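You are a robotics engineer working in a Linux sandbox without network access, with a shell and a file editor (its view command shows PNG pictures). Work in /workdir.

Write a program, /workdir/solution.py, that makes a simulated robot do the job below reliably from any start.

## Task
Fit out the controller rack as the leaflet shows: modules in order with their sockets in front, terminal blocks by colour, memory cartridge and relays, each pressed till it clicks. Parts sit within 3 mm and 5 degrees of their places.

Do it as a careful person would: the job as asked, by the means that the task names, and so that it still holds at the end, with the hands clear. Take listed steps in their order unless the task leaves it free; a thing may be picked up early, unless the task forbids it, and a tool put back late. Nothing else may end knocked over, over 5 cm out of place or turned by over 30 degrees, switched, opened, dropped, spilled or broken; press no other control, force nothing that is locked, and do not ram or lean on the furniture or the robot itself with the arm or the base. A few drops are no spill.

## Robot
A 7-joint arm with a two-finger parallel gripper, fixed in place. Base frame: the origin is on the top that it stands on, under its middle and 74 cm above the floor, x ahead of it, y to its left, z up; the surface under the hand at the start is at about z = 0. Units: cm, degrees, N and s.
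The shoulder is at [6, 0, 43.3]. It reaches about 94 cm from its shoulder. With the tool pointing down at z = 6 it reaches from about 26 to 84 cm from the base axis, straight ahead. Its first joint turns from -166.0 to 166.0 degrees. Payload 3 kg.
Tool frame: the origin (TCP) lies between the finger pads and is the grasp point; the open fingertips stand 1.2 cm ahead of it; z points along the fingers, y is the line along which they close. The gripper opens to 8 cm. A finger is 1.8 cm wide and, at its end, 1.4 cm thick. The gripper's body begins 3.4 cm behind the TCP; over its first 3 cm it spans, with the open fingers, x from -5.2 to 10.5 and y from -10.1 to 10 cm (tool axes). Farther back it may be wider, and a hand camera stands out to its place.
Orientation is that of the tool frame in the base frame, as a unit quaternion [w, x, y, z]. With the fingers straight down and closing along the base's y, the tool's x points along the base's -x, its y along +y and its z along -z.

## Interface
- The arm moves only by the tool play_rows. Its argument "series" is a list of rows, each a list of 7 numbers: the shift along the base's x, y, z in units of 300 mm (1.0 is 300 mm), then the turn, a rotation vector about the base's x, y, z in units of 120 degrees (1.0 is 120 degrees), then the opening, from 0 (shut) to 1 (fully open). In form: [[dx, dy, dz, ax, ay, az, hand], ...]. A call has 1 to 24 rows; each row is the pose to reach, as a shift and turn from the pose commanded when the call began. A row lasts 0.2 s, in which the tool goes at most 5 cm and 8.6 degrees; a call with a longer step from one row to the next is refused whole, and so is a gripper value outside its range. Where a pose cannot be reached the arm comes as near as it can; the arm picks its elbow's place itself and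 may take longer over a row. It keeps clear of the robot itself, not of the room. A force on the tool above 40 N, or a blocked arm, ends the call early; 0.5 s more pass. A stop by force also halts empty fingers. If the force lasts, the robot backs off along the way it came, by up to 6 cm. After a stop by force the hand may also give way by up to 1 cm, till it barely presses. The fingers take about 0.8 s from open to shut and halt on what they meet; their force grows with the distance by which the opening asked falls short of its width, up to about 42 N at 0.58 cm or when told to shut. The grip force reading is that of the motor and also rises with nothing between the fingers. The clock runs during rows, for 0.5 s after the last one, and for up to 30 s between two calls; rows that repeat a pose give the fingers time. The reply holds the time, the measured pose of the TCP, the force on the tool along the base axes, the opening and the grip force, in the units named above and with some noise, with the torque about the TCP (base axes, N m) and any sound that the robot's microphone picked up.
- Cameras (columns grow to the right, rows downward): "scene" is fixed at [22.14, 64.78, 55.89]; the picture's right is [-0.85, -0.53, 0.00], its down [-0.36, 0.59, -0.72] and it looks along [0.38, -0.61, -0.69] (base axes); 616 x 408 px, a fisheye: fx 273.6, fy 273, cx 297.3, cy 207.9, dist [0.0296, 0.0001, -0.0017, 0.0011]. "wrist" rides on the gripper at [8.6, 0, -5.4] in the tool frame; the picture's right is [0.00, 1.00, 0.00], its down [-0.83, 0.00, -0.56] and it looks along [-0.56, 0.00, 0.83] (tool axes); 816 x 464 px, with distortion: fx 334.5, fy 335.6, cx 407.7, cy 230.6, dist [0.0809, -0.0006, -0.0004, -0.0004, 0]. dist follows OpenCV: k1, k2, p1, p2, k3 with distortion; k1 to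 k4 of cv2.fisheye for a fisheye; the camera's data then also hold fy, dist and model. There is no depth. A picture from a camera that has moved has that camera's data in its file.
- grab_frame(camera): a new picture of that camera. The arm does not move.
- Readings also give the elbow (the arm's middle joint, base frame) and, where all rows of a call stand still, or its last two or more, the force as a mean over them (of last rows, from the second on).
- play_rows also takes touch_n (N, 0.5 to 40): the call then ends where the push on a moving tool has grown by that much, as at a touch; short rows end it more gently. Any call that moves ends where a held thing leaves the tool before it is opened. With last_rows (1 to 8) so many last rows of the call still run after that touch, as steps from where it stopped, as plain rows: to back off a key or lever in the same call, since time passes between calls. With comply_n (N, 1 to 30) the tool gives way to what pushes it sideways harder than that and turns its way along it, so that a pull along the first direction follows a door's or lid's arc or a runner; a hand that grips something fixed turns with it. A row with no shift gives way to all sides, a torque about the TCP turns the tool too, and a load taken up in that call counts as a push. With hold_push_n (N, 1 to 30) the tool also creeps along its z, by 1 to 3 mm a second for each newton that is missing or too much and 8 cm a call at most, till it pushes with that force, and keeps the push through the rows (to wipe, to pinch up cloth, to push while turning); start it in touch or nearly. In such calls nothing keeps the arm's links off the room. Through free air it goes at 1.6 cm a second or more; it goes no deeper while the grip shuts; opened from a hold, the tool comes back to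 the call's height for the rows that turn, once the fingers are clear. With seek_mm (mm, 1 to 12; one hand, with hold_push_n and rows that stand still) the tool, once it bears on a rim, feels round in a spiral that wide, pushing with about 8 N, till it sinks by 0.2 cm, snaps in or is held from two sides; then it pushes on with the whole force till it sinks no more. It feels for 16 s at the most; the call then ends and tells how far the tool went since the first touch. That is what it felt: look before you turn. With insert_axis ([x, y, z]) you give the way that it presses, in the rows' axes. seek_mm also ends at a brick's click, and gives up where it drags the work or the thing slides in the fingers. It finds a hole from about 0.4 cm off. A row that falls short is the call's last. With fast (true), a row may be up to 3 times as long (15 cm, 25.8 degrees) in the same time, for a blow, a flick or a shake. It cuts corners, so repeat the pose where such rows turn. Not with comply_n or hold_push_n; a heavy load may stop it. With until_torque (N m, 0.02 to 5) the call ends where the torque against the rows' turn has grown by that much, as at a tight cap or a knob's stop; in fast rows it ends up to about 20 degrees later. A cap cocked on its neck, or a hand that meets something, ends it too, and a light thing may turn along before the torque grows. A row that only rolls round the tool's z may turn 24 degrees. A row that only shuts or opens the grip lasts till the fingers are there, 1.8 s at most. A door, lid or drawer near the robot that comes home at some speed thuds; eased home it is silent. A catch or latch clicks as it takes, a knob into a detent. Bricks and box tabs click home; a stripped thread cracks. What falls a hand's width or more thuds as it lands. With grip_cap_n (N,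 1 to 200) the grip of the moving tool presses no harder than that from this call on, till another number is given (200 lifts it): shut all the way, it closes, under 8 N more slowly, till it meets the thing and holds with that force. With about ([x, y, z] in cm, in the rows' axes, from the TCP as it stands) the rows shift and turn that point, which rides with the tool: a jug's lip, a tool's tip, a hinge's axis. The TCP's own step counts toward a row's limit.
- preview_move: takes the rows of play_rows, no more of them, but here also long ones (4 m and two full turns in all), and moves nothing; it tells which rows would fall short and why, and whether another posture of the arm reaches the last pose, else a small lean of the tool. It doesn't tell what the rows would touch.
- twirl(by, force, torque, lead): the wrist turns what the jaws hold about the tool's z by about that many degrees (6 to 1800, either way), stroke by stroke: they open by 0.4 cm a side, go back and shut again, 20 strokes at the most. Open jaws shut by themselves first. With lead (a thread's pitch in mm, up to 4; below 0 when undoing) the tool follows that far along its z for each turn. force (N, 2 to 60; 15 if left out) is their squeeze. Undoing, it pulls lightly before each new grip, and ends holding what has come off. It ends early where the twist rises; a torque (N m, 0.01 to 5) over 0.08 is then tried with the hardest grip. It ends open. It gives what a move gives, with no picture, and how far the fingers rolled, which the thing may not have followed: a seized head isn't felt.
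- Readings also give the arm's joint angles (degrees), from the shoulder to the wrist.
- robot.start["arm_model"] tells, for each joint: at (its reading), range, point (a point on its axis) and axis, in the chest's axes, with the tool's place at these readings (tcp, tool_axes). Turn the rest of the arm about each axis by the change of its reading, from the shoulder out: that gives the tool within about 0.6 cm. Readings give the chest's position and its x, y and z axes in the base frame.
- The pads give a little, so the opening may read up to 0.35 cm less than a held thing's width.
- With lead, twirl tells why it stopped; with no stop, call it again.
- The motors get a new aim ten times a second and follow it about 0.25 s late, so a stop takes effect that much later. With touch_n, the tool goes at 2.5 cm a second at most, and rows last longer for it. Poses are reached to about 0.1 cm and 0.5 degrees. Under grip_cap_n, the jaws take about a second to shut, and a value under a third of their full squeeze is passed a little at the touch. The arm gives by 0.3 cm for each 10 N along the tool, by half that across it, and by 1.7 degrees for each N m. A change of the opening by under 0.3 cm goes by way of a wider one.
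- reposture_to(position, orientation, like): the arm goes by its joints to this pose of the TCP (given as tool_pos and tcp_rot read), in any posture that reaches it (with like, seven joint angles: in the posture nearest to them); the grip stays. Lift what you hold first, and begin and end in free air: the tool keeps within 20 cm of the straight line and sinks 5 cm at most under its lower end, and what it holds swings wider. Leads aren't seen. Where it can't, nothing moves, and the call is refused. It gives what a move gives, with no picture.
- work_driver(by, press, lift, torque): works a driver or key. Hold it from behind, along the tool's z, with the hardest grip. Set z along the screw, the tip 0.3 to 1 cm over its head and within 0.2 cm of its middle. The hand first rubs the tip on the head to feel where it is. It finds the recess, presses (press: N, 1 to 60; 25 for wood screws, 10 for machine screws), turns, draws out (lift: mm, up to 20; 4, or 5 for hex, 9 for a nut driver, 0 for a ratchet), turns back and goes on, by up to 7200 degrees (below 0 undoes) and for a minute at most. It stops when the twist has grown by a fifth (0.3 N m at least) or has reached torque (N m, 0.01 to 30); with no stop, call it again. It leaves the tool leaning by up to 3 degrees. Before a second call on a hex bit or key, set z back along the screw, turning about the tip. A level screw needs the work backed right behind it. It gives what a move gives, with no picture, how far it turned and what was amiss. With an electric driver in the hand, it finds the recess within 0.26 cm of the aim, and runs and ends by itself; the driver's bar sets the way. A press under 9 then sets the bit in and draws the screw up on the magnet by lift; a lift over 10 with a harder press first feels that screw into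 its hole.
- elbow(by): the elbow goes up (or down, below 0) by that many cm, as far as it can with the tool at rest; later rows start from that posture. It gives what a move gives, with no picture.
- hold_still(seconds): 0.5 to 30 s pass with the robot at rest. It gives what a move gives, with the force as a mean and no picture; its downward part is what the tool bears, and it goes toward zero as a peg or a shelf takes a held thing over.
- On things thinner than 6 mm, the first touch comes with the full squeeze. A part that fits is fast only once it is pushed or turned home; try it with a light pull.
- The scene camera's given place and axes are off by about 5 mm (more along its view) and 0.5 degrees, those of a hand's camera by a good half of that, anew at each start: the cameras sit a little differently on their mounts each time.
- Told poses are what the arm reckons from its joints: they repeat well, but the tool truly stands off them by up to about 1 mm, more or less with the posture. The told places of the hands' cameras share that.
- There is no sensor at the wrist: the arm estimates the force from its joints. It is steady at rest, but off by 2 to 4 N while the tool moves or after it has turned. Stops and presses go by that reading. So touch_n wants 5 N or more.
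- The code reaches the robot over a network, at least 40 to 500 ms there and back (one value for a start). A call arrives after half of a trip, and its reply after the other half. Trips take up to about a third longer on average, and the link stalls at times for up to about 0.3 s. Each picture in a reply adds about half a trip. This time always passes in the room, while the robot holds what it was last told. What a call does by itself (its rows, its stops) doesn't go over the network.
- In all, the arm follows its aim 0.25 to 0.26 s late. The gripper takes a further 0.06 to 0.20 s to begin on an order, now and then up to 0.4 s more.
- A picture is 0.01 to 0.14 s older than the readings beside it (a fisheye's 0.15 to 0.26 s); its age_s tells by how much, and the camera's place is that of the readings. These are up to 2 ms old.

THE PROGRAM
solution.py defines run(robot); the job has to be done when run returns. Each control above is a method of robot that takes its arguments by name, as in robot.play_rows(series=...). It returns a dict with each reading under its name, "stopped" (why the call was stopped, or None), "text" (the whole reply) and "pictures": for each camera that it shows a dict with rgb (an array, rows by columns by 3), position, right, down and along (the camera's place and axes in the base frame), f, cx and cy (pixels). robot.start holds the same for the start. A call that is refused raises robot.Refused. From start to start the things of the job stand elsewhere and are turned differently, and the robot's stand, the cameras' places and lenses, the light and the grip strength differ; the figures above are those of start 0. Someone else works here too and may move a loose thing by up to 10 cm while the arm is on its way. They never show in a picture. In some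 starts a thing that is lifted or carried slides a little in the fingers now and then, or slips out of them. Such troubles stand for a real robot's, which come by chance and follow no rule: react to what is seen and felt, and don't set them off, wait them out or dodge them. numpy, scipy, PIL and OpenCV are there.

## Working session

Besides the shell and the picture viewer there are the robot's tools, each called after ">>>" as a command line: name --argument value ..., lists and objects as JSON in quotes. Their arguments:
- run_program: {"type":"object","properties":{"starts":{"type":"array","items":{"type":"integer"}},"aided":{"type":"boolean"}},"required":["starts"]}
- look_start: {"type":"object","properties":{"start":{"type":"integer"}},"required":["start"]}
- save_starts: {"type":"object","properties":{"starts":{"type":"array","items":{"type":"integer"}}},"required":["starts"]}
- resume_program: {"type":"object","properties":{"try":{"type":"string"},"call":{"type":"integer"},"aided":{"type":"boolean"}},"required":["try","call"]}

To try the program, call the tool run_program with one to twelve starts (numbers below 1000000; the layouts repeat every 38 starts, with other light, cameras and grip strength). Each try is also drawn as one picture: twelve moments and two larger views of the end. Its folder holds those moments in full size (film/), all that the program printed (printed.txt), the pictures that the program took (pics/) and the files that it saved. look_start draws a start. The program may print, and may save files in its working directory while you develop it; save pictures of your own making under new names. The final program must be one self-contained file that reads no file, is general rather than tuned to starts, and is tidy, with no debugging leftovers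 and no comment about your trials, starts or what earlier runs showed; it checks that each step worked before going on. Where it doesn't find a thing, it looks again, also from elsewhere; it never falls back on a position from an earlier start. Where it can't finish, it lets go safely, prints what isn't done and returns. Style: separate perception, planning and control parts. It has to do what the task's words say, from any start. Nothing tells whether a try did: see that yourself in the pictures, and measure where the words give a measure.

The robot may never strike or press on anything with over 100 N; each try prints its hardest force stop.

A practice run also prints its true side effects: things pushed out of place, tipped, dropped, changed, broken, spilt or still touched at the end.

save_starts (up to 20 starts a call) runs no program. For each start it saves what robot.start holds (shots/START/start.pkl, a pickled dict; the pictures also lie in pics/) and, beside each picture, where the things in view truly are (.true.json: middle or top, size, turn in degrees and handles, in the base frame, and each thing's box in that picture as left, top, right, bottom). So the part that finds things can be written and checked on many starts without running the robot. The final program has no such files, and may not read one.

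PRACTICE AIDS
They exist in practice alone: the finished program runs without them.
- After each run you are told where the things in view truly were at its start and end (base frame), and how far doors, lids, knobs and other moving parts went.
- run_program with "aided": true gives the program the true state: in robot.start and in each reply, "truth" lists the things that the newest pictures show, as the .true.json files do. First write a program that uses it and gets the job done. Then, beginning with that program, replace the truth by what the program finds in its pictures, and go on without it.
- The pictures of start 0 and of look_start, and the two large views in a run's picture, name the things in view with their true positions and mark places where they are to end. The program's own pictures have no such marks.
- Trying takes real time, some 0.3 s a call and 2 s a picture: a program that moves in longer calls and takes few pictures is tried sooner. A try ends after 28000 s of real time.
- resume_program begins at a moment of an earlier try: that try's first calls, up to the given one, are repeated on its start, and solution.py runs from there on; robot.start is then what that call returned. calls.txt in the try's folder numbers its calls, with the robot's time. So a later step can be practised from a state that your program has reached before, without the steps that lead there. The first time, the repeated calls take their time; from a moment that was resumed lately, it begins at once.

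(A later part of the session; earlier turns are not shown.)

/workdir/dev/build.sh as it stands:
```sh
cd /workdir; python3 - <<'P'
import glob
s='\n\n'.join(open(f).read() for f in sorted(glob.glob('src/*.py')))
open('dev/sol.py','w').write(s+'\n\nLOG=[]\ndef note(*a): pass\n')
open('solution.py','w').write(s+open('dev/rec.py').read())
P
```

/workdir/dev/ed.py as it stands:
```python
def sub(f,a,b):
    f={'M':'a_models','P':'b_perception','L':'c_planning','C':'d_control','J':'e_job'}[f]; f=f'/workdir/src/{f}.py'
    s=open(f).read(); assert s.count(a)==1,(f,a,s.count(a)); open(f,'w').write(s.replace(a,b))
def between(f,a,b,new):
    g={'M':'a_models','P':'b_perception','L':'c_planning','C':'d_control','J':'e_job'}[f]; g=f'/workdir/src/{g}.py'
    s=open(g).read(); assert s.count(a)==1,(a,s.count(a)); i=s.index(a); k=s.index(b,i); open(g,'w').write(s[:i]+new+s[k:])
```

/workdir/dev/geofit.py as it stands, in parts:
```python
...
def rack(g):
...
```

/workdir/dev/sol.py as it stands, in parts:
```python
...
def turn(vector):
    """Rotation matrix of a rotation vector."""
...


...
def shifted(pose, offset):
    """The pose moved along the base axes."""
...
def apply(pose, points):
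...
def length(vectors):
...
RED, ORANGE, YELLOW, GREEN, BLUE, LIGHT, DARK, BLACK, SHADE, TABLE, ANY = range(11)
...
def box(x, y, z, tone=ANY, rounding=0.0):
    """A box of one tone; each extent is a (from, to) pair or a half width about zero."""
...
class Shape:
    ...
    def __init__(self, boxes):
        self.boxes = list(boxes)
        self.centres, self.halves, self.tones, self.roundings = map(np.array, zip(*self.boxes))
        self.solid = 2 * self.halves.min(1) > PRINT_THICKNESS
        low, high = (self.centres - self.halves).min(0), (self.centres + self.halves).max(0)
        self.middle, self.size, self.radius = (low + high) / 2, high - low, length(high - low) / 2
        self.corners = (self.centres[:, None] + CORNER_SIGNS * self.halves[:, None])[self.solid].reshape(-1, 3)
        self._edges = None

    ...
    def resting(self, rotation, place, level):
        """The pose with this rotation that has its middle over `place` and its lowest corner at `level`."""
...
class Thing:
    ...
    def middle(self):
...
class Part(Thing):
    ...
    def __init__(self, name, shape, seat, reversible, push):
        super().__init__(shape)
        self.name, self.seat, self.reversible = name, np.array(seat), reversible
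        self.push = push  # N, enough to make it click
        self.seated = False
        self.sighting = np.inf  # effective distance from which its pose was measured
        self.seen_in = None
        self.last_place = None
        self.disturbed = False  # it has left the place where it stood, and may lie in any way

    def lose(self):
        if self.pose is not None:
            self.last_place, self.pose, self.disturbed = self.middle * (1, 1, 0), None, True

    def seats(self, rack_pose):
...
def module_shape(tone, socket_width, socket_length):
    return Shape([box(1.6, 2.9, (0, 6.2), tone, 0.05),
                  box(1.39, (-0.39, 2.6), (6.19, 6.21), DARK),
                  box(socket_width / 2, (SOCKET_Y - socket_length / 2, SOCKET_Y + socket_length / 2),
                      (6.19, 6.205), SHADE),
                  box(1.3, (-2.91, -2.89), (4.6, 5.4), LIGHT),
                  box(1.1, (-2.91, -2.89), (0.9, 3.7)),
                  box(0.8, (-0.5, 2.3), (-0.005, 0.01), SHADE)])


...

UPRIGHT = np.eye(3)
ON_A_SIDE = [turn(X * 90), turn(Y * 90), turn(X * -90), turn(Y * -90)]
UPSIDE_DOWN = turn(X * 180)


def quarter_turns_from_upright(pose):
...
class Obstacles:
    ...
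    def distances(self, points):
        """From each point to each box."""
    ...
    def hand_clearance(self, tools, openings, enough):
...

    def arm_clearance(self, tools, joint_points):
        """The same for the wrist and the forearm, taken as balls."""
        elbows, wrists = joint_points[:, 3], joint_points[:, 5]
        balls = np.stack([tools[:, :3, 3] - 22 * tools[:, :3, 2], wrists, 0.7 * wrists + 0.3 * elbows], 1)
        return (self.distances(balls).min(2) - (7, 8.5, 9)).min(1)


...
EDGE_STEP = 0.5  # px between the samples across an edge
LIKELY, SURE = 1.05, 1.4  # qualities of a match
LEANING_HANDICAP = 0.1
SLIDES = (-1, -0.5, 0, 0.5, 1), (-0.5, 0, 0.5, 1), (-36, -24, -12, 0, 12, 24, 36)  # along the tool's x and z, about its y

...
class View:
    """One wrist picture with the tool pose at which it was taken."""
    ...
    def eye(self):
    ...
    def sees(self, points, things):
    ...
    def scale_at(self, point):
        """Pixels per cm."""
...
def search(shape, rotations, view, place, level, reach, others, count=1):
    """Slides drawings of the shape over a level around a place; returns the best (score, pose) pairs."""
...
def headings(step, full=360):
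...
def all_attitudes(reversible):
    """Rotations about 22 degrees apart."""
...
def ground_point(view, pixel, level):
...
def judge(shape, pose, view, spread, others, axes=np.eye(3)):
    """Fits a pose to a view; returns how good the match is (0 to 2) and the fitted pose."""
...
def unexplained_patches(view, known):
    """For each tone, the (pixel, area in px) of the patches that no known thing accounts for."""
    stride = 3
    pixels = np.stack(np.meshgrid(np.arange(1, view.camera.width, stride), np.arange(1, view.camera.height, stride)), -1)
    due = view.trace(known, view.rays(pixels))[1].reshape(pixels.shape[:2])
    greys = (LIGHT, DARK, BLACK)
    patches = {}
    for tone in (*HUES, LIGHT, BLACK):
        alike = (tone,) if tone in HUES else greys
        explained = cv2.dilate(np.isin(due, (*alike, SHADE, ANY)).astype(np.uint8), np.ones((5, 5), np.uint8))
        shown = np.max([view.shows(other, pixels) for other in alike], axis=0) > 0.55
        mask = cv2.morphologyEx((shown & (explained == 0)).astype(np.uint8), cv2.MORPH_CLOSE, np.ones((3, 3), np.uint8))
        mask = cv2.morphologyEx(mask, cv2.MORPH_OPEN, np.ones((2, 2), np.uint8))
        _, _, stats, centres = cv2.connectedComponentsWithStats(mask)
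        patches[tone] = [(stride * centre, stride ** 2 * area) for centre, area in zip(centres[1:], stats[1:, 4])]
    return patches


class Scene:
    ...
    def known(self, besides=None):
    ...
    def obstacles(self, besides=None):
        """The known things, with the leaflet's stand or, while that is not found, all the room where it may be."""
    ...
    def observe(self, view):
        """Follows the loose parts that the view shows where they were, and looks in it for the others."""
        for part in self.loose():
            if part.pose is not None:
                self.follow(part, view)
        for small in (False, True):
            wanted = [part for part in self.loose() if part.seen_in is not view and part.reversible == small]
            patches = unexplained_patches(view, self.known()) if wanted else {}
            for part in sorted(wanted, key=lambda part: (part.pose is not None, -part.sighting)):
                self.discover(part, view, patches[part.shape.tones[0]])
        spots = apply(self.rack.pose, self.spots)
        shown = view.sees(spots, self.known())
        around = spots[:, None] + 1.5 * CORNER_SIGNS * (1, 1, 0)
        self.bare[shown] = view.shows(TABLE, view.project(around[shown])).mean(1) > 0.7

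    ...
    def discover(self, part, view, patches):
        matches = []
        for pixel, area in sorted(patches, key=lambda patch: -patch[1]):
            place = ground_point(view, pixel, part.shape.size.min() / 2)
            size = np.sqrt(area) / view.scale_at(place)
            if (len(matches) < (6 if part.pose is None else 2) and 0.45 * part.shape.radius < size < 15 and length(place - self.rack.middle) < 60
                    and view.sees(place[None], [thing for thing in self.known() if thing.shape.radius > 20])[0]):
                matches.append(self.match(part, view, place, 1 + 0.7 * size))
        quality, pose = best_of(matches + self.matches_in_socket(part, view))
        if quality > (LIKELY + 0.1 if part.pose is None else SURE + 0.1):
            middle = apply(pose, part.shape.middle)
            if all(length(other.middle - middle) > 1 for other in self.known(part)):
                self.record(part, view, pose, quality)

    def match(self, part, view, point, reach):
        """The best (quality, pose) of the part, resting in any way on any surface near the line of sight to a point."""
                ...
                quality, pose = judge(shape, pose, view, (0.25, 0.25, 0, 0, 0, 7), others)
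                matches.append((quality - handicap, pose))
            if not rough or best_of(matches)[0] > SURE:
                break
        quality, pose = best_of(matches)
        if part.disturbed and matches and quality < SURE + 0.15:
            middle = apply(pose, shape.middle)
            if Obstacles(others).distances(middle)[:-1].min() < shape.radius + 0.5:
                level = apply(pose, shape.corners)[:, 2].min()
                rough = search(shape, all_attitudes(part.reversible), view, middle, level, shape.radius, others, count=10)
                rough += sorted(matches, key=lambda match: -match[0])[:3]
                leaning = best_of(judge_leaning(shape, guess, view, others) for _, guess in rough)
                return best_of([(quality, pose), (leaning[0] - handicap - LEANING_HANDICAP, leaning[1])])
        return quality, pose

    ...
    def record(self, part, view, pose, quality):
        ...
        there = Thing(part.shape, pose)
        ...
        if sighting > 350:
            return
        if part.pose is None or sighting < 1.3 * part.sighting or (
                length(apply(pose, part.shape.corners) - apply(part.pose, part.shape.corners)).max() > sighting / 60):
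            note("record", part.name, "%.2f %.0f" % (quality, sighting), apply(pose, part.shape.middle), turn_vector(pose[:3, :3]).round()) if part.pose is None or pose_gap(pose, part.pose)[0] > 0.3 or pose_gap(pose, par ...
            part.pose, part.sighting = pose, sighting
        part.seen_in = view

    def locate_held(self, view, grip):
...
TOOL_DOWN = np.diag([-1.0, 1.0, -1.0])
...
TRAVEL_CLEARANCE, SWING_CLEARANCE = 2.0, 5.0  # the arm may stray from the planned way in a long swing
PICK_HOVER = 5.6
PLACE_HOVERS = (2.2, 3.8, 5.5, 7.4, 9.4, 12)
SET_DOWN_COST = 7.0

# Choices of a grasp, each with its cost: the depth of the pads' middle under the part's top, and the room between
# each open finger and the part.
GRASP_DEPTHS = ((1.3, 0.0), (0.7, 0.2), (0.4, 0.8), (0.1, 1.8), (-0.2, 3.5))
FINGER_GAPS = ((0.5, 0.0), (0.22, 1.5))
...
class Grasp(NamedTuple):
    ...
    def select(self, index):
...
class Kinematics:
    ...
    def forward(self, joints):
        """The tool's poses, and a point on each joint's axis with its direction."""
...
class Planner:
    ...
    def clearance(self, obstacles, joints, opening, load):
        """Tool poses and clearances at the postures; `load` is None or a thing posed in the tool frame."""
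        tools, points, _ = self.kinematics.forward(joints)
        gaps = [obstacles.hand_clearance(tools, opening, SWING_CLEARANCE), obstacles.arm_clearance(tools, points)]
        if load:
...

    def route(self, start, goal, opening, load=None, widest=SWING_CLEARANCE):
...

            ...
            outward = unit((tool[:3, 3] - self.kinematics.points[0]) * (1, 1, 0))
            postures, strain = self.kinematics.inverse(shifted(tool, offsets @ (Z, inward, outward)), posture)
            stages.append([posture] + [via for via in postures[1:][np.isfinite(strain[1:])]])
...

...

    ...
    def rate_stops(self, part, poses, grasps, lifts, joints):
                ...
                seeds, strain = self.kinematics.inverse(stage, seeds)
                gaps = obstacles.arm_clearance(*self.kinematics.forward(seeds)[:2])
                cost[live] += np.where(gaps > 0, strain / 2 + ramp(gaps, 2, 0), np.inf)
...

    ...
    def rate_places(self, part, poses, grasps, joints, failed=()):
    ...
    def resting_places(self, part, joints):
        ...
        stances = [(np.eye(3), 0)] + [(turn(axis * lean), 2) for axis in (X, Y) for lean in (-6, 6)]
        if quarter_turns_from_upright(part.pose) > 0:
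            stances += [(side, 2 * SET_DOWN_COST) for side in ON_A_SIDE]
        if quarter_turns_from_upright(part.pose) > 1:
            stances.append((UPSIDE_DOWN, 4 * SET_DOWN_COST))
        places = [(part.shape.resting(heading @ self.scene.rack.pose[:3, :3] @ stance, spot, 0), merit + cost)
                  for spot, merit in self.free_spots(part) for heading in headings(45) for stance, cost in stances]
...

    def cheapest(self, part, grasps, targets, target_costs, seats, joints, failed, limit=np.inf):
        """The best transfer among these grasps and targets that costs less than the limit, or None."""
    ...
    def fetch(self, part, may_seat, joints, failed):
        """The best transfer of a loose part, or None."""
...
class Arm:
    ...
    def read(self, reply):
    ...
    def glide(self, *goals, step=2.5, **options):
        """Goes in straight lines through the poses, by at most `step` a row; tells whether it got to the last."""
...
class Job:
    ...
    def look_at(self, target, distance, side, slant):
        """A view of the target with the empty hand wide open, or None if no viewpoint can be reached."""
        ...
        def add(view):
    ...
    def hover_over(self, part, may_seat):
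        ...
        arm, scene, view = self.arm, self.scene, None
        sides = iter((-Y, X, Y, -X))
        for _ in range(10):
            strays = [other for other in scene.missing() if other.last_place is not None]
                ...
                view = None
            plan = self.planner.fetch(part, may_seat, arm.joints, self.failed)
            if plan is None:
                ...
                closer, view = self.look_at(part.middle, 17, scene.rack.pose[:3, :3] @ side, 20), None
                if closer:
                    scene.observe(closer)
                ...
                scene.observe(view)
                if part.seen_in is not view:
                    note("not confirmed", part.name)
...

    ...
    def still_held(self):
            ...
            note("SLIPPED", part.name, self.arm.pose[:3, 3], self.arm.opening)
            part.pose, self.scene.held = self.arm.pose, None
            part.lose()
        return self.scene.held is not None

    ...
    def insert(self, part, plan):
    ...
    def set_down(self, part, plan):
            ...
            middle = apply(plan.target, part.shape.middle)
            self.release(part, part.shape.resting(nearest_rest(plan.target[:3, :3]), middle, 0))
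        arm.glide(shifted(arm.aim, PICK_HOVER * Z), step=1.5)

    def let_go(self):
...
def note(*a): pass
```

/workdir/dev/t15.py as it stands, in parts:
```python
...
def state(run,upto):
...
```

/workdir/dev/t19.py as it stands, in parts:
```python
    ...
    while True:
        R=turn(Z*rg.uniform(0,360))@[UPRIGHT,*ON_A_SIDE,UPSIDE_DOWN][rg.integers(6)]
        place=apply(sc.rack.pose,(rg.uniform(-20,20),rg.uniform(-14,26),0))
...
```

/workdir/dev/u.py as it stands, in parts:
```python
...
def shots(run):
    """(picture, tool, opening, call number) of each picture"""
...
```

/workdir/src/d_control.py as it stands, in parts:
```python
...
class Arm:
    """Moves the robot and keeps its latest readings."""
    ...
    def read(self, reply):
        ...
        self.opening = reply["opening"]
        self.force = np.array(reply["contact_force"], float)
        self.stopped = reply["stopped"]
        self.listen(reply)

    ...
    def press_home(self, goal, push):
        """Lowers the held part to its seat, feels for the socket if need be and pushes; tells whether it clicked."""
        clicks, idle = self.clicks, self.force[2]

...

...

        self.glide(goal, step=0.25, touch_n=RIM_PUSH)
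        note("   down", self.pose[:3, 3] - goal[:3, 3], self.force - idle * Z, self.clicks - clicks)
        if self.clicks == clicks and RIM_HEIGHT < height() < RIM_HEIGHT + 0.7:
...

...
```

View /workdir/v/a.png

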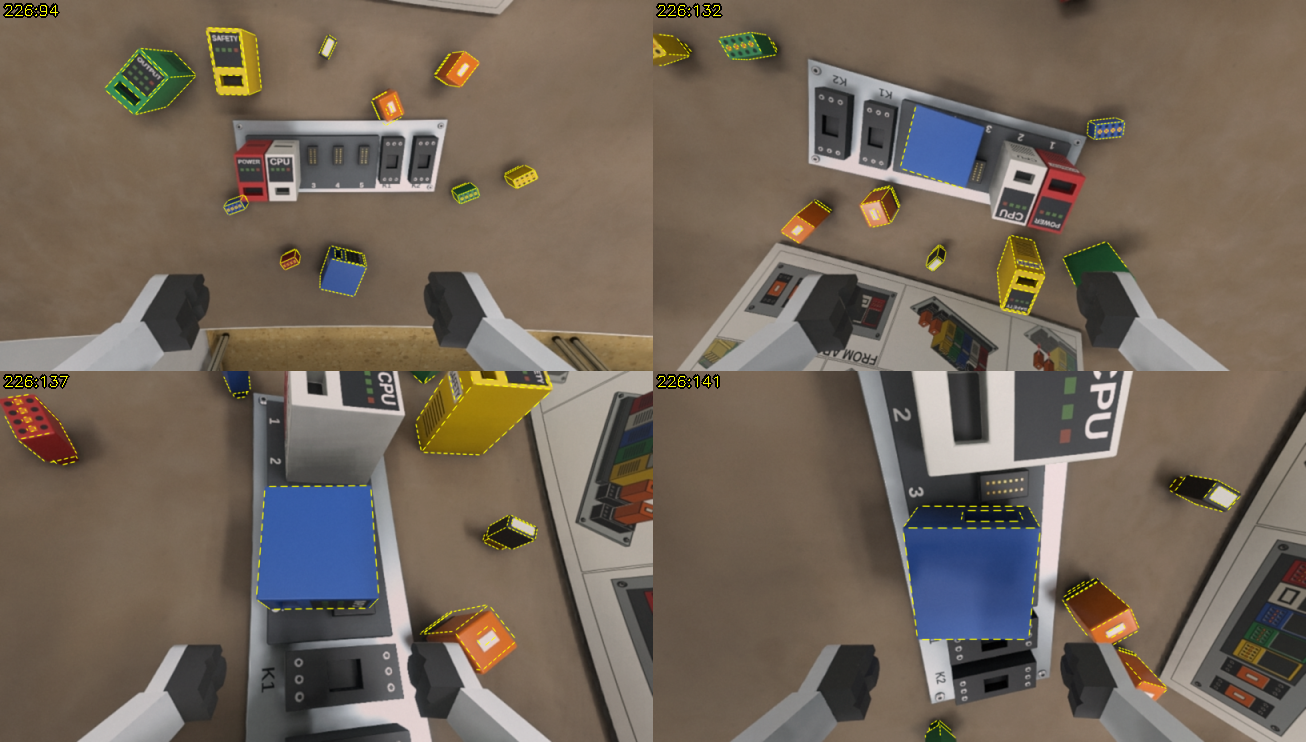

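```bash
cd /workdir && cp -r src dev/src_021 && cat > /tmp/e.py <<'E'
import sys;sys.path.insert(0,'dev')
from ed import *
sub('M','box(0.8, (-0.5, 2.3), (-0.005, 0.01), SHADE)','box(0.8, (-0.5, 2.3), (-0.005, 0.01), tone)')
sub('M','''        self.seen_in = None
        self.last_place = None
        self.disturbed = False  # it has left the place where it stood, and may lie in any way

    def lose(self):
        if self.pose is not None:
            self.last_place, self.pose, self.disturbed = self.middle * (1, 1, 0), None, True
''','''        self.views = []  # the latest views that showed it where it now lies
        self.last_place = None
        self.disturbed = False  # it has left the place where it stood, and may lie in any way
        self.in_doubt = False  # its views don't tell which of its faces is which
        self.set_downs = 0  # since it last slipped

    def lose(self):
        if self.pose is not None:
            self.last_place, self.pose, self.disturbed, self.views = self.middle * (1, 1, 0), None, True, []
''')
sub('M','''UPRIGHT = np.eye(3)
ON_A_SIDE''','''ON_A_SIDE''')
sub('M','''UPSIDE_DOWN = turn(X * 180)
''','''UPSIDE_DOWN = turn(X * 180)
MODULE_LOOK_ALIKES = [turn(Z * spin) @ turn(X * roll) for spin in (0, 180) for roll in (0, 90, 180, 270)]
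''')
between('M','    def arm_clearance(self','        return (self.distances(balls)','''    def arm_clearance(self, tools, joint_points, joint_axes):
        """The same for the wrist, its side housing and the forearm, taken as balls."""
        elbows, wrists = joint_points[:, 3], joint_points[:, 5]
        balls = np.stack([tools[:, :3, 3] - 22 * tools[:, :3, 2], wrists, wrists + 8.5 * joint_axes[:, 5],
                          0.7 * wrists + 0.3 * elbows], 1)
''')
sub('M','(7, 8.5, 9)','(7, 8.5, 6.5, 9)')
sub('L','''        tools, points, _ = self.kinematics.forward(joints)
        gaps = [obstacles.hand_clearance(tools, opening, SWING_CLEARANCE), obstacles.arm_clearance(tools, points)]''','''        tools, *chain = self.kinematics.forward(joints)
        gaps = [obstacles.hand_clearance(tools, opening, SWING_CLEARANCE), obstacles.arm_clearance(tools, *chain)]''')
sub('L','obstacles.arm_clearance(*self.kinematics.forward(seeds)[:2])','obstacles.arm_clearance(*self.kinematics.forward(seeds))')
sub('L','''        if quarter_turns_from_upright(part.pose) > 0:
            stances += [(side, 2 * SET_DOWN_COST) for side in ON_A_SIDE]
        if quarter_turns_from_upright(part.pose) > 1:
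            stances.append((UPSIDE_DOWN, 4 * SET_DOWN_COST))
''','''        quarter_turn_cost = 2 * SET_DOWN_COST * (1 + part.set_downs)
        if quarter_turns_from_upright(part.pose) > 0:
            stances += [(side, quarter_turn_cost) for side in ON_A_SIDE]
        if quarter_turns_from_upright(part.pose) > 1:
            stances.append((UPSIDE_DOWN, 2 * quarter_turn_cost))
''')
sub('P','if part.seen_in is not view and part.reversible == small','if view not in part.views and part.reversible == small')
sub('P','''            return
        if part.pose is None or sighting < 1.3''','''            return
        stayed = part.pose is not None and length(there.middle - part.middle) < 1
        part.views = [*(earlier for earlier in part.views[-4:] if stayed), view]
        if part.pose is None or sighting < 1.3''')
sub('P','''        part.seen_in = view
''','''        part.in_doubt = False
        if not part.reversible and (part.disturbed or quarter_turns_from_upright(part.pose) > 0):
            self.orient(part)

    def orient(self, part):
        """Settles which face of a module is which, from all its views."""
        shape, others, level = part.shape, self.known(part), apply(part.pose, part.shape.corners)[:, 2].min()
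        poses = [shape.resting(part.pose[:3, :3] @ rotation, part.middle, level) for rotation in MODULE_LOOK_ALIKES]
        scores = np.array([sum(judge(shape, pose, view, (0.15, 0.15, 0.1, 1, 1, 2), others)[0] for view in part.views)
                           for pose in poses])
        second, best = np.argsort(scores)[-2:]
        note("  orient", part.name, scores)
        part.pose, part.in_doubt = poses[best], scores[best] < scores[second] + CLEAR_LEAD
''')
sub('P','''LEANING_HANDICAP = 0.1
''','''LEANING_HANDICAP, CLEAR_LEAD = 0.1, 0.2
''')
sub('J','''        sides = iter((-Y, X, Y, -X))
        for _ in range(10):''','''        sides = [-X, Y, X, -Y]
        for _ in range(12):''')
between('J','            plan = self.planner.fetch(part, may_seat, arm.joints, self.failed)','                if closer:','''            plan = None if part.in_doubt and sides else self.planner.fetch(part, may_seat, arm.joints, self.failed)
            if plan is None:
                note("in doubt" if part.in_doubt and sides else "no plan", part.name)
                if not sides:
                    return None
                closer, view = self.look_at(part.middle, 17, scene.rack.pose[:3, :3] @ sides.pop(), 30), None
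''')
sub('J','if part.seen_in is not view:','if view not in part.views:')
sub('J','''            part.pose, self.scene.held = self.arm.pose, None
''','''            part.pose, part.set_downs, self.scene.held = self.arm.pose, 0, None
''')
sub('J','''middle, 0))
        arm.glide(shifted(arm.aim, PICK_HOVER''','''middle, 0))
            part.set_downs += 1
        arm.glide(shifted(arm.aim, PICK_HOVER''')
E
python3 /tmp/e.py && sh dev/build.sh && grep -n "seen_in\|UPRIGHT" src/*.py; sed -i 's/UPRIGHT,/np.eye(3),/' dev/t19.py
cat > /tmp/a.py <<'E'
import sys;sys.path.insert(0,'dev')
from t26 import *
import time
sol.note=print
def seq(run,cs,k):
    S={x[3]:x for x in shots(run)}
    j=state(run,cs[0]);p=j.scene.parts[k]
    for c in cs:
        t=time.time();j.scene.observe(View(j.camera,*S[c][:3]));print('==',c,None if p.pose is None else (p.middle.round(2),p.pose[:3,2].round(2),p.pose[:3,1].round(2)),p.in_doubt,'%.1fs'%(time.time()-t))
seq('021_start204',[167,171],1)
seq('021_start204',[206],1)
seq('021_start204',[225,228],1)
seq('021_start226',[132,137,141,145],2)
E
python3 /tmp/a.py
```

```text
record processor module 1.53 27 [ 2.994 35.031  3.097] [-166.  -70.   -0.]
  orient processor module [1.79  1.433 1.141 1.592 1.676 1.517 1.125 1.49 ]
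== 167 (array([ 2.99, 35.03,  3.1 ]), array([ 0.,  0., -1.]), array([ 0.71, -0.7 , -0.  ])) True 1.0s
  orient processor module [3.461 2.841 2.358 3.066 3.317 2.795 2.366 2.949]
== 171 (array([ 2.98, 34.96,  3.1 ]), array([ 0.,  0., -1.]), array([ 0.71, -0.7 ,  0.  ])) True 0.9s
record processor module 1.60 16 [ 2.998 55.978  3.097] [-127. -128.   -0.]
  orient processor module [1.757 1.386 1.317 1.444 1.758 1.386 1.342 1.532]
== 206 (array([ 3.  , 55.98,  3.1 ]), array([ 0.,  0., -1.]), array([-1.  , -0.01, -0.  ])) True 1.0s
== 225 None False 0.3s
record processor module 1.39 36 [23.003 57.037  5.124] [121. 119.  14.]
  orient processor module [1.709 1.319 1.053 1.177 1.474 1.005 1.033 1.466]
== 228 (array([23.  , 57.04,  5.12]), array([ 0.24, -0.  , -0.97]), array([ 0.97, -0.01,  0.24])) False 5.7s
record input module 1.54 26 [49.8   37.327  3.706] [-11. -95.   6.]
  orient input module [1.791 1.584 1.785 1.59  1.792 1.519 1.789 1.522]
== 132 (array([49.8 , 37.33,  3.7 ]), array([-0.99,  0.04, -0.09]), array([-0.06, -0.98,  0.18])) True 3.7s
record input module 1.71 15 [49.738 37.305  3.508] [ 122.  -16. -124.]
  orient input module [3.716 2.746 3.705 2.744 3.578 2.748 3.708 2.731]
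== 137 (array([49.74, 37.31,  3.51]), array([-1.  ,  0.06,  0.01]), array([-0.06, -0.98,  0.19])) True 4.1s
  orient input module [5.612 4.033 5.178 4.174 5.407 4.03  5.213 4.173]
== 141 (array([49.69, 37.31,  3.5 ]), array([-1.  ,  0.06, -0.  ]), array([-0.06, -0.98,  0.2 ])) False 4.3s
record input module 1.68 15 [49.73  37.262  3.539] [ -6.  90. -12.]
  orient input module [7.042 5.466 7.392 5.423 7.063 5.45  7.053 5.402]
== 145 (array([49.73, 37.26,  3.54]), array([-1.  ,  0.06, -0.  ]), array([-0.06, -0.98,  0.19])) False 4.4s
```

```bash
cd /workdir && (python3 dev/t7.py $(seq 0 18) > /tmp/o1 2>&1 & python3 dev/t7.py $(seq 19 37) > /tmp/o2 2>&1; wait); cat /tmp/o1 /tmp/o2 | cut -c1-170
```

```text
0 8s pro:S17y/t24 rel:S9x/t8 rel:6y/t0
1 6s out:5y/t8 gre:6y/t31 ? mem:S14x/t8 rel:S10x/t16
2 4s 
3 7s mem:S9x/t8 rel:S9x/t0
4 7s yel:5y/t31 mem:S13x/t8 rel:9x/t16
5 8s pow:5x/t24 ? yel:S15x/t40 mem:S10x/t16 rel:S9x/t8
6 6s rel:7y/t8 rel:9x/t16
7 4s 
8 7s saf:S9x/t8 mem:S9x/t0 rel:8y/t8
9 6s mem:7y/t16 rel:S9x/t0 rel:9x/t16
10 7s gre:S9x/t8 rel:S9x/t0
11 6s mem:S10x/t16 rel:5y/t8 rel:7y/t0
12 4s yel:6y/t31 rel:9x/t16
13 7s pro:5y/t31 saf:S9x/t0 mem:S10x/t8
14 10s pro:S16x/t31 saf:5y/t24 yel:S12x/t24 mem:S13x/t24 rel:S9x/t8
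15 5s mem:S9x/t0 rel:8y/t40
16 9s pro:S9x/t0 saf:S9x/t0 gre:6y/t16 mem:S11x/t0 rel:S9x/t8
17 5s mem:S10x/t0
18 8s yel:S20y/t55 rel:S10x/t16 rel:7y/t0
19 6s inp:5y/t8 yel:S14y/t48 mem:S10x/t24
20 5s yel:6y/t31 mem:S9x/t0
21 5s mem:S9x/t0
22 4s 
23 5s yel:5y/t31
24 6s mem:S13x/t12
25 8s mem:S15x/t8 rel:S9x/t0 rel:9x/t16
26 6s pro:5y/t24 mem:S9x/t8 rel:5y/t16
27 7s mem:S11x/t16 rel:8y/t0 rel:8x/t16
28 6s saf:5y/t8 rel:9x/t16
29 6s rel:7y/t8
30 4s 
31 7s rel:S9x/t0 rel:9x/t16
32 6s pro:6y/t31 blu:5y/t24 rel:6y/t16
33 5s 
34 6s rel:S9x/t8
35 7s gre:S10x/t16 rel:6y/t8 rel:9x/t16
36 7s pro:9y/t40 rel:7y/t40
37 5s 
```

```bash
cd /workdir && cat > dev/final.py <<'E'
# writes the clean program to the given path
import glob,re,sys,ast
s='\n\n'.join(open(f).read() for f in sorted(glob.glob('/workdir/src/*.py')))
s=''.join(l for l in s.splitlines(True) if not l.lstrip().startswith('note('))
ast.parse(s); assert 'note(' not in s and 'LOG' not in s
open(sys.argv[1],'w').write(s)
for i,l in enumerate(s.splitlines(),1):
    if len(l)>120: print(i,len(l),l)
E
python3 dev/final.py /tmp/clean.py; wc -l /tmp/clean.py; python3 -m pyflakes /tmp/clean.py 2>&1 | head -3
```

```text
355 122 SLIDES = (-1, -0.5, 0, 0.5, 1), (-0.5, 0, 0.5, 1), (-36, -24, -12, 0, 12, 24, 36)  # along the tool's x and z, about its y
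625 121         places = offsets[1:-1] + EDGE_STEP * np.clip((right - left) / (2 * abs(2 * middle - left - right) + 1e-6), -1, 1)
734 121     pixels = np.stack(np.meshgrid(np.arange(1, view.camera.width, stride), np.arange(1, view.camera.height, stride)), -1)
846 145             if (len(matches) < (6 if part.pose is None else 2) and 0.45 * part.shape.radius < size < 15 and length(place - self.rack.middle) < 60
880 122                 rough = search(shape, all_attitudes(part.reversible), view, middle, level, shape.radius, others, count=10)
927 123         """Where the held part sits in the tool frame, given where it sat before it perhaps slid; None if it isn't seen."""
1166 121         offsets = np.array([(up, *aside) for up in (0, 4, 8, 13, 20, 28) for aside in ((0, 0), (8, 0), (18, 0), (0, 5))])
1293 123         onward = np.min([self.rate_places(part, upright, plain.select([k] * len(poses)), joints)[0] for k in best], axis=0)
1325 123         best = self.cheapest(part, grasps, part.seats(self.scene.rack.pose), 0, True, joints, failed) if may_seat else None
1339 121         rotations = np.array([heading @ TOOL_DOWN @ turn(tilt * Y) for tilt in (0, -15, 15) for heading in headings(30)])
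1824 /tmp/clean.py
python3.13: No module named pyflakes
```

```bash
cd /workdir && cat > /tmp/e.py <<'E'
import sys;sys.path.insert(0,'dev')
from ed import *
sub('P','''SLIDES = (-1, -0.5, 0, 0.5, 1), (-0.5, 0, 0.5, 1), (-36, -24, -12, 0, 12, 24, 36)  # along the tool's x and z, about its y
''','''
# How a part may have slid in the fingers: along the tool's x, along its z and about its y.
SLIDES = (-1, -0.5, 0, 0.5, 1), (-0.5, 0, 0.5, 1), (-36, -24, -12, 0, 12, 24, 36)
''')
sub('P','''        places = offsets[1:-1] + EDGE_STEP * np.clip((right - left) / (2 * abs(2 * middle - left - right) + 1e-6), -1, 1)
''','''        between_samples = np.clip((right - left) / (2 * abs(2 * middle - left - right) + 1e-6), -1, 1)
        places = offsets[1:-1] + EDGE_STEP * between_samples
''')
sub('P','''    stride = 3
    pixels = np.stack(np.meshgrid(np.arange(1, view.camera.width, stride), np.arange(1, view.camera.height, stride)), -1)
''','''    camera, stride = view.camera, 3
    pixels = np.stack(np.meshgrid(np.arange(1, camera.width, stride), np.arange(1, camera.height, stride)), -1)
''')
between('P','''        matches = []
        for pixel, area in sorted(patches''','                matches.append(self.match(part, view, place, 1 + 0.7','''        """Tries the part on the unexplained patches of its tone."""
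        matches, most = [], 6 if part.pose is None else 2
        furniture = [thing for thing in (self.leaflet, self.stand) if thing.pose is not None]
        for pixel, area in sorted(patches, key=lambda patch: -patch[1]):
            place = ground_point(view, pixel, part.shape.size.min() / 2)
            size = np.sqrt(area) / view.scale_at(place)
            plausible = 0.45 * part.shape.radius < size < 15 and length(place - self.rack.middle) < 60
            if plausible and len(matches) < most and view.sees(place[None], furniture)[0]:
''')
sub('P','''                level = apply(pose, shape.corners)[:, 2].min()
                rough = search(shape, all_attitudes(part.reversible), view, middle, level, shape.radius, others, count=10)
''','''                attitudes, level = all_attitudes(part.reversible), apply(pose, shape.corners)[:, 2].min()
                rough = search(shape, attitudes, view, middle, level, shape.radius, others, count=10)
''')
sub('P','''"""Where the held part sits in the tool frame, given where it sat before it perhaps slid; None if it isn't seen."""''','''"""The held part's pose in the tool frame, given that before it perhaps slid; None if it isn't seen."""''')
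sub('L','''        offsets = np.array([(up, *aside) for up in (0, 4, 8, 13, 20, 28) for aside in ((0, 0), (8, 0), (18, 0), (0, 5))])
''','')
sub('L','offsets @ (Z, inward, outward)','DETOURS @ (Z, inward, outward)')
sub('L','''SET_DOWN_COST = 7.0
''','''SET_DOWN_COST = 7.0

# Offsets of a route's waypoints from its ends: upward, toward the open table and away from the robot.
DETOURS = np.array([(up, *aside) for up in (0, 4, 8, 13, 20, 28) for aside in ((0, 0), (8, 0), (18, 0), (0, 5))])
''')
sub('L','''        onward = np.min([self.rate_places(part, upright, plain.select([k] * len(poses)), joints)[0] for k in best], axis=0)
        return poses, SET_DOWN_COST + costs + np.minimum(onward, SET_DOWN_COST)''','''        onward = [self.rate_places(part, upright, plain.select([k] * len(poses)), joints)[0] for k in best]
        return poses, SET_DOWN_COST + costs + np.min(onward, axis=0, initial=SET_DOWN_COST)''')
sub('L','''        best = self.cheapest(part, grasps, part.seats(self.scene.rack.pose), 0, True, joints, failed) if may_seat else None
''','''        seats = part.seats(self.scene.rack.pose)
        best = self.cheapest(part, grasps, seats, 0, True, joints, failed) if may_seat else None
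''')
sub('L','''        rotations = np.array([heading @ TOOL_DOWN @ turn(tilt * Y) for tilt in (0, -15, 15) for heading in headings(30)])
''','''        rotations = np.vstack([np.array(headings(30)) @ TOOL_DOWN @ turn(tilt * Y) for tilt in (0, -15, 15)])
''')
E
python3 /tmp/e.py && sh dev/build.sh && python3 dev/final.py /tmp/clean.py && python3 dev/t7.py 0 14 && python3 - <<'E'
import ast,re,collections
s=open('/tmp/clean.py').read(); t=ast.parse(s)
names=set()
for n in ast.walk(t):
    if isinstance(n,(ast.FunctionDef,ast.ClassDef)): names.add(n.name)
    if isinstance(n,ast.Name) and isinstance(n.ctx,ast.Store): names.add(n.id)
    if isinstance(n,ast.Attribute) and isinstance(n.ctx,ast.Store): names.add(n.attr)
used={n.id for n in ast.walk(t) if isinstance(n,ast.Name) and isinstance(n.ctx,ast.Load)}|{n.attr for n in ast.walk(t) if isinstance(n,ast.Attribute) and isinstance(n.ctx,ast.Load)}
print('unused',names-used)
for f in ast.walk(t):
    if isinstance(f,ast.FunctionDef):
        st={n.id for n in ast.walk(f) if isinstance(n,ast.Name) and isinstance(n.ctx,ast.Store)}|{a.arg for a in f.args.args}
        ld={n.id for n in ast.walk(f) if isinstance(n,ast.Name) and isinstance(n.ctx,ast.Load)}
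        if st-ld-{'_'}: print(f.name,st-ld)
E
grep -n "self.robot" /tmp/clean.py
```

```text
0 9s pro:S17y/t24 rel:S9x/t8 rel:6y/t0
14 10s pro:S16x/t31 saf:5y/t24 yel:S12x/t24 mem:S13x/t24 rel:S9x/t8
unused {'roundings', 'idle', '_', 'run'}
press_home {'idle'}
1385:        self.robot = robot
1418:        return self.arrive(self.robot.play_rows(series=np.array(rows).tolist(), **options), poses[-1])
1434:            reply = self.robot.reposture_to(position=goal[:3, 3].tolist(), orientation=orientation.tolist(),
1436:        except self.robot.Refused:
1468:        self.read(self.robot.hold_still(seconds=0.5))
1469:        reply = self.robot.grab_frame(camera="wrist")
1492:        self.robot, self.arm = robot, Arm(robot)
```

```bash
cd /workdir && cat > /tmp/e.py <<'E'
import sys;sys.path.insert(0,'dev')
from ed import *
sub('M','self.centres, self.halves, self.tones, self.roundings = map','self.centres, self.halves, self.tones, _ = map')
sub('C','clicks, idle = self.clicks, self.force[2]','clicks = self.clicks')
sub('C','''        self.force = np.array(reply["contact_force"], float)
''','''        note() if setattr(self, "force", np.array(reply["contact_force"], float)) else 0
''')
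s=open('src/d_control.py').read().replace('self.force - idle * Z','self.force');open('src/d_control.py','w').write(s)
sub('J','self.robot, self.arm = robot, Arm(robot)','self.arm = Arm(robot)')
E
python3 /tmp/e.py && sh dev/build.sh && python3 dev/final.py /tmp/clean.py && grep -n "force" /tmp/clean.py
```

```text
1451:        def bear(force):
1452:            self.glide(shifted(self.aim, (self.pose[2, 3] - force / ARM_STIFFNESS - self.aim[2, 3]) * Z), step=0.15)
1458:        for force in (push, push + 8):
1460:                bear(min(force + ARM_STIFFNESS * max(height(), 0), HARDEST_PUSH))
```

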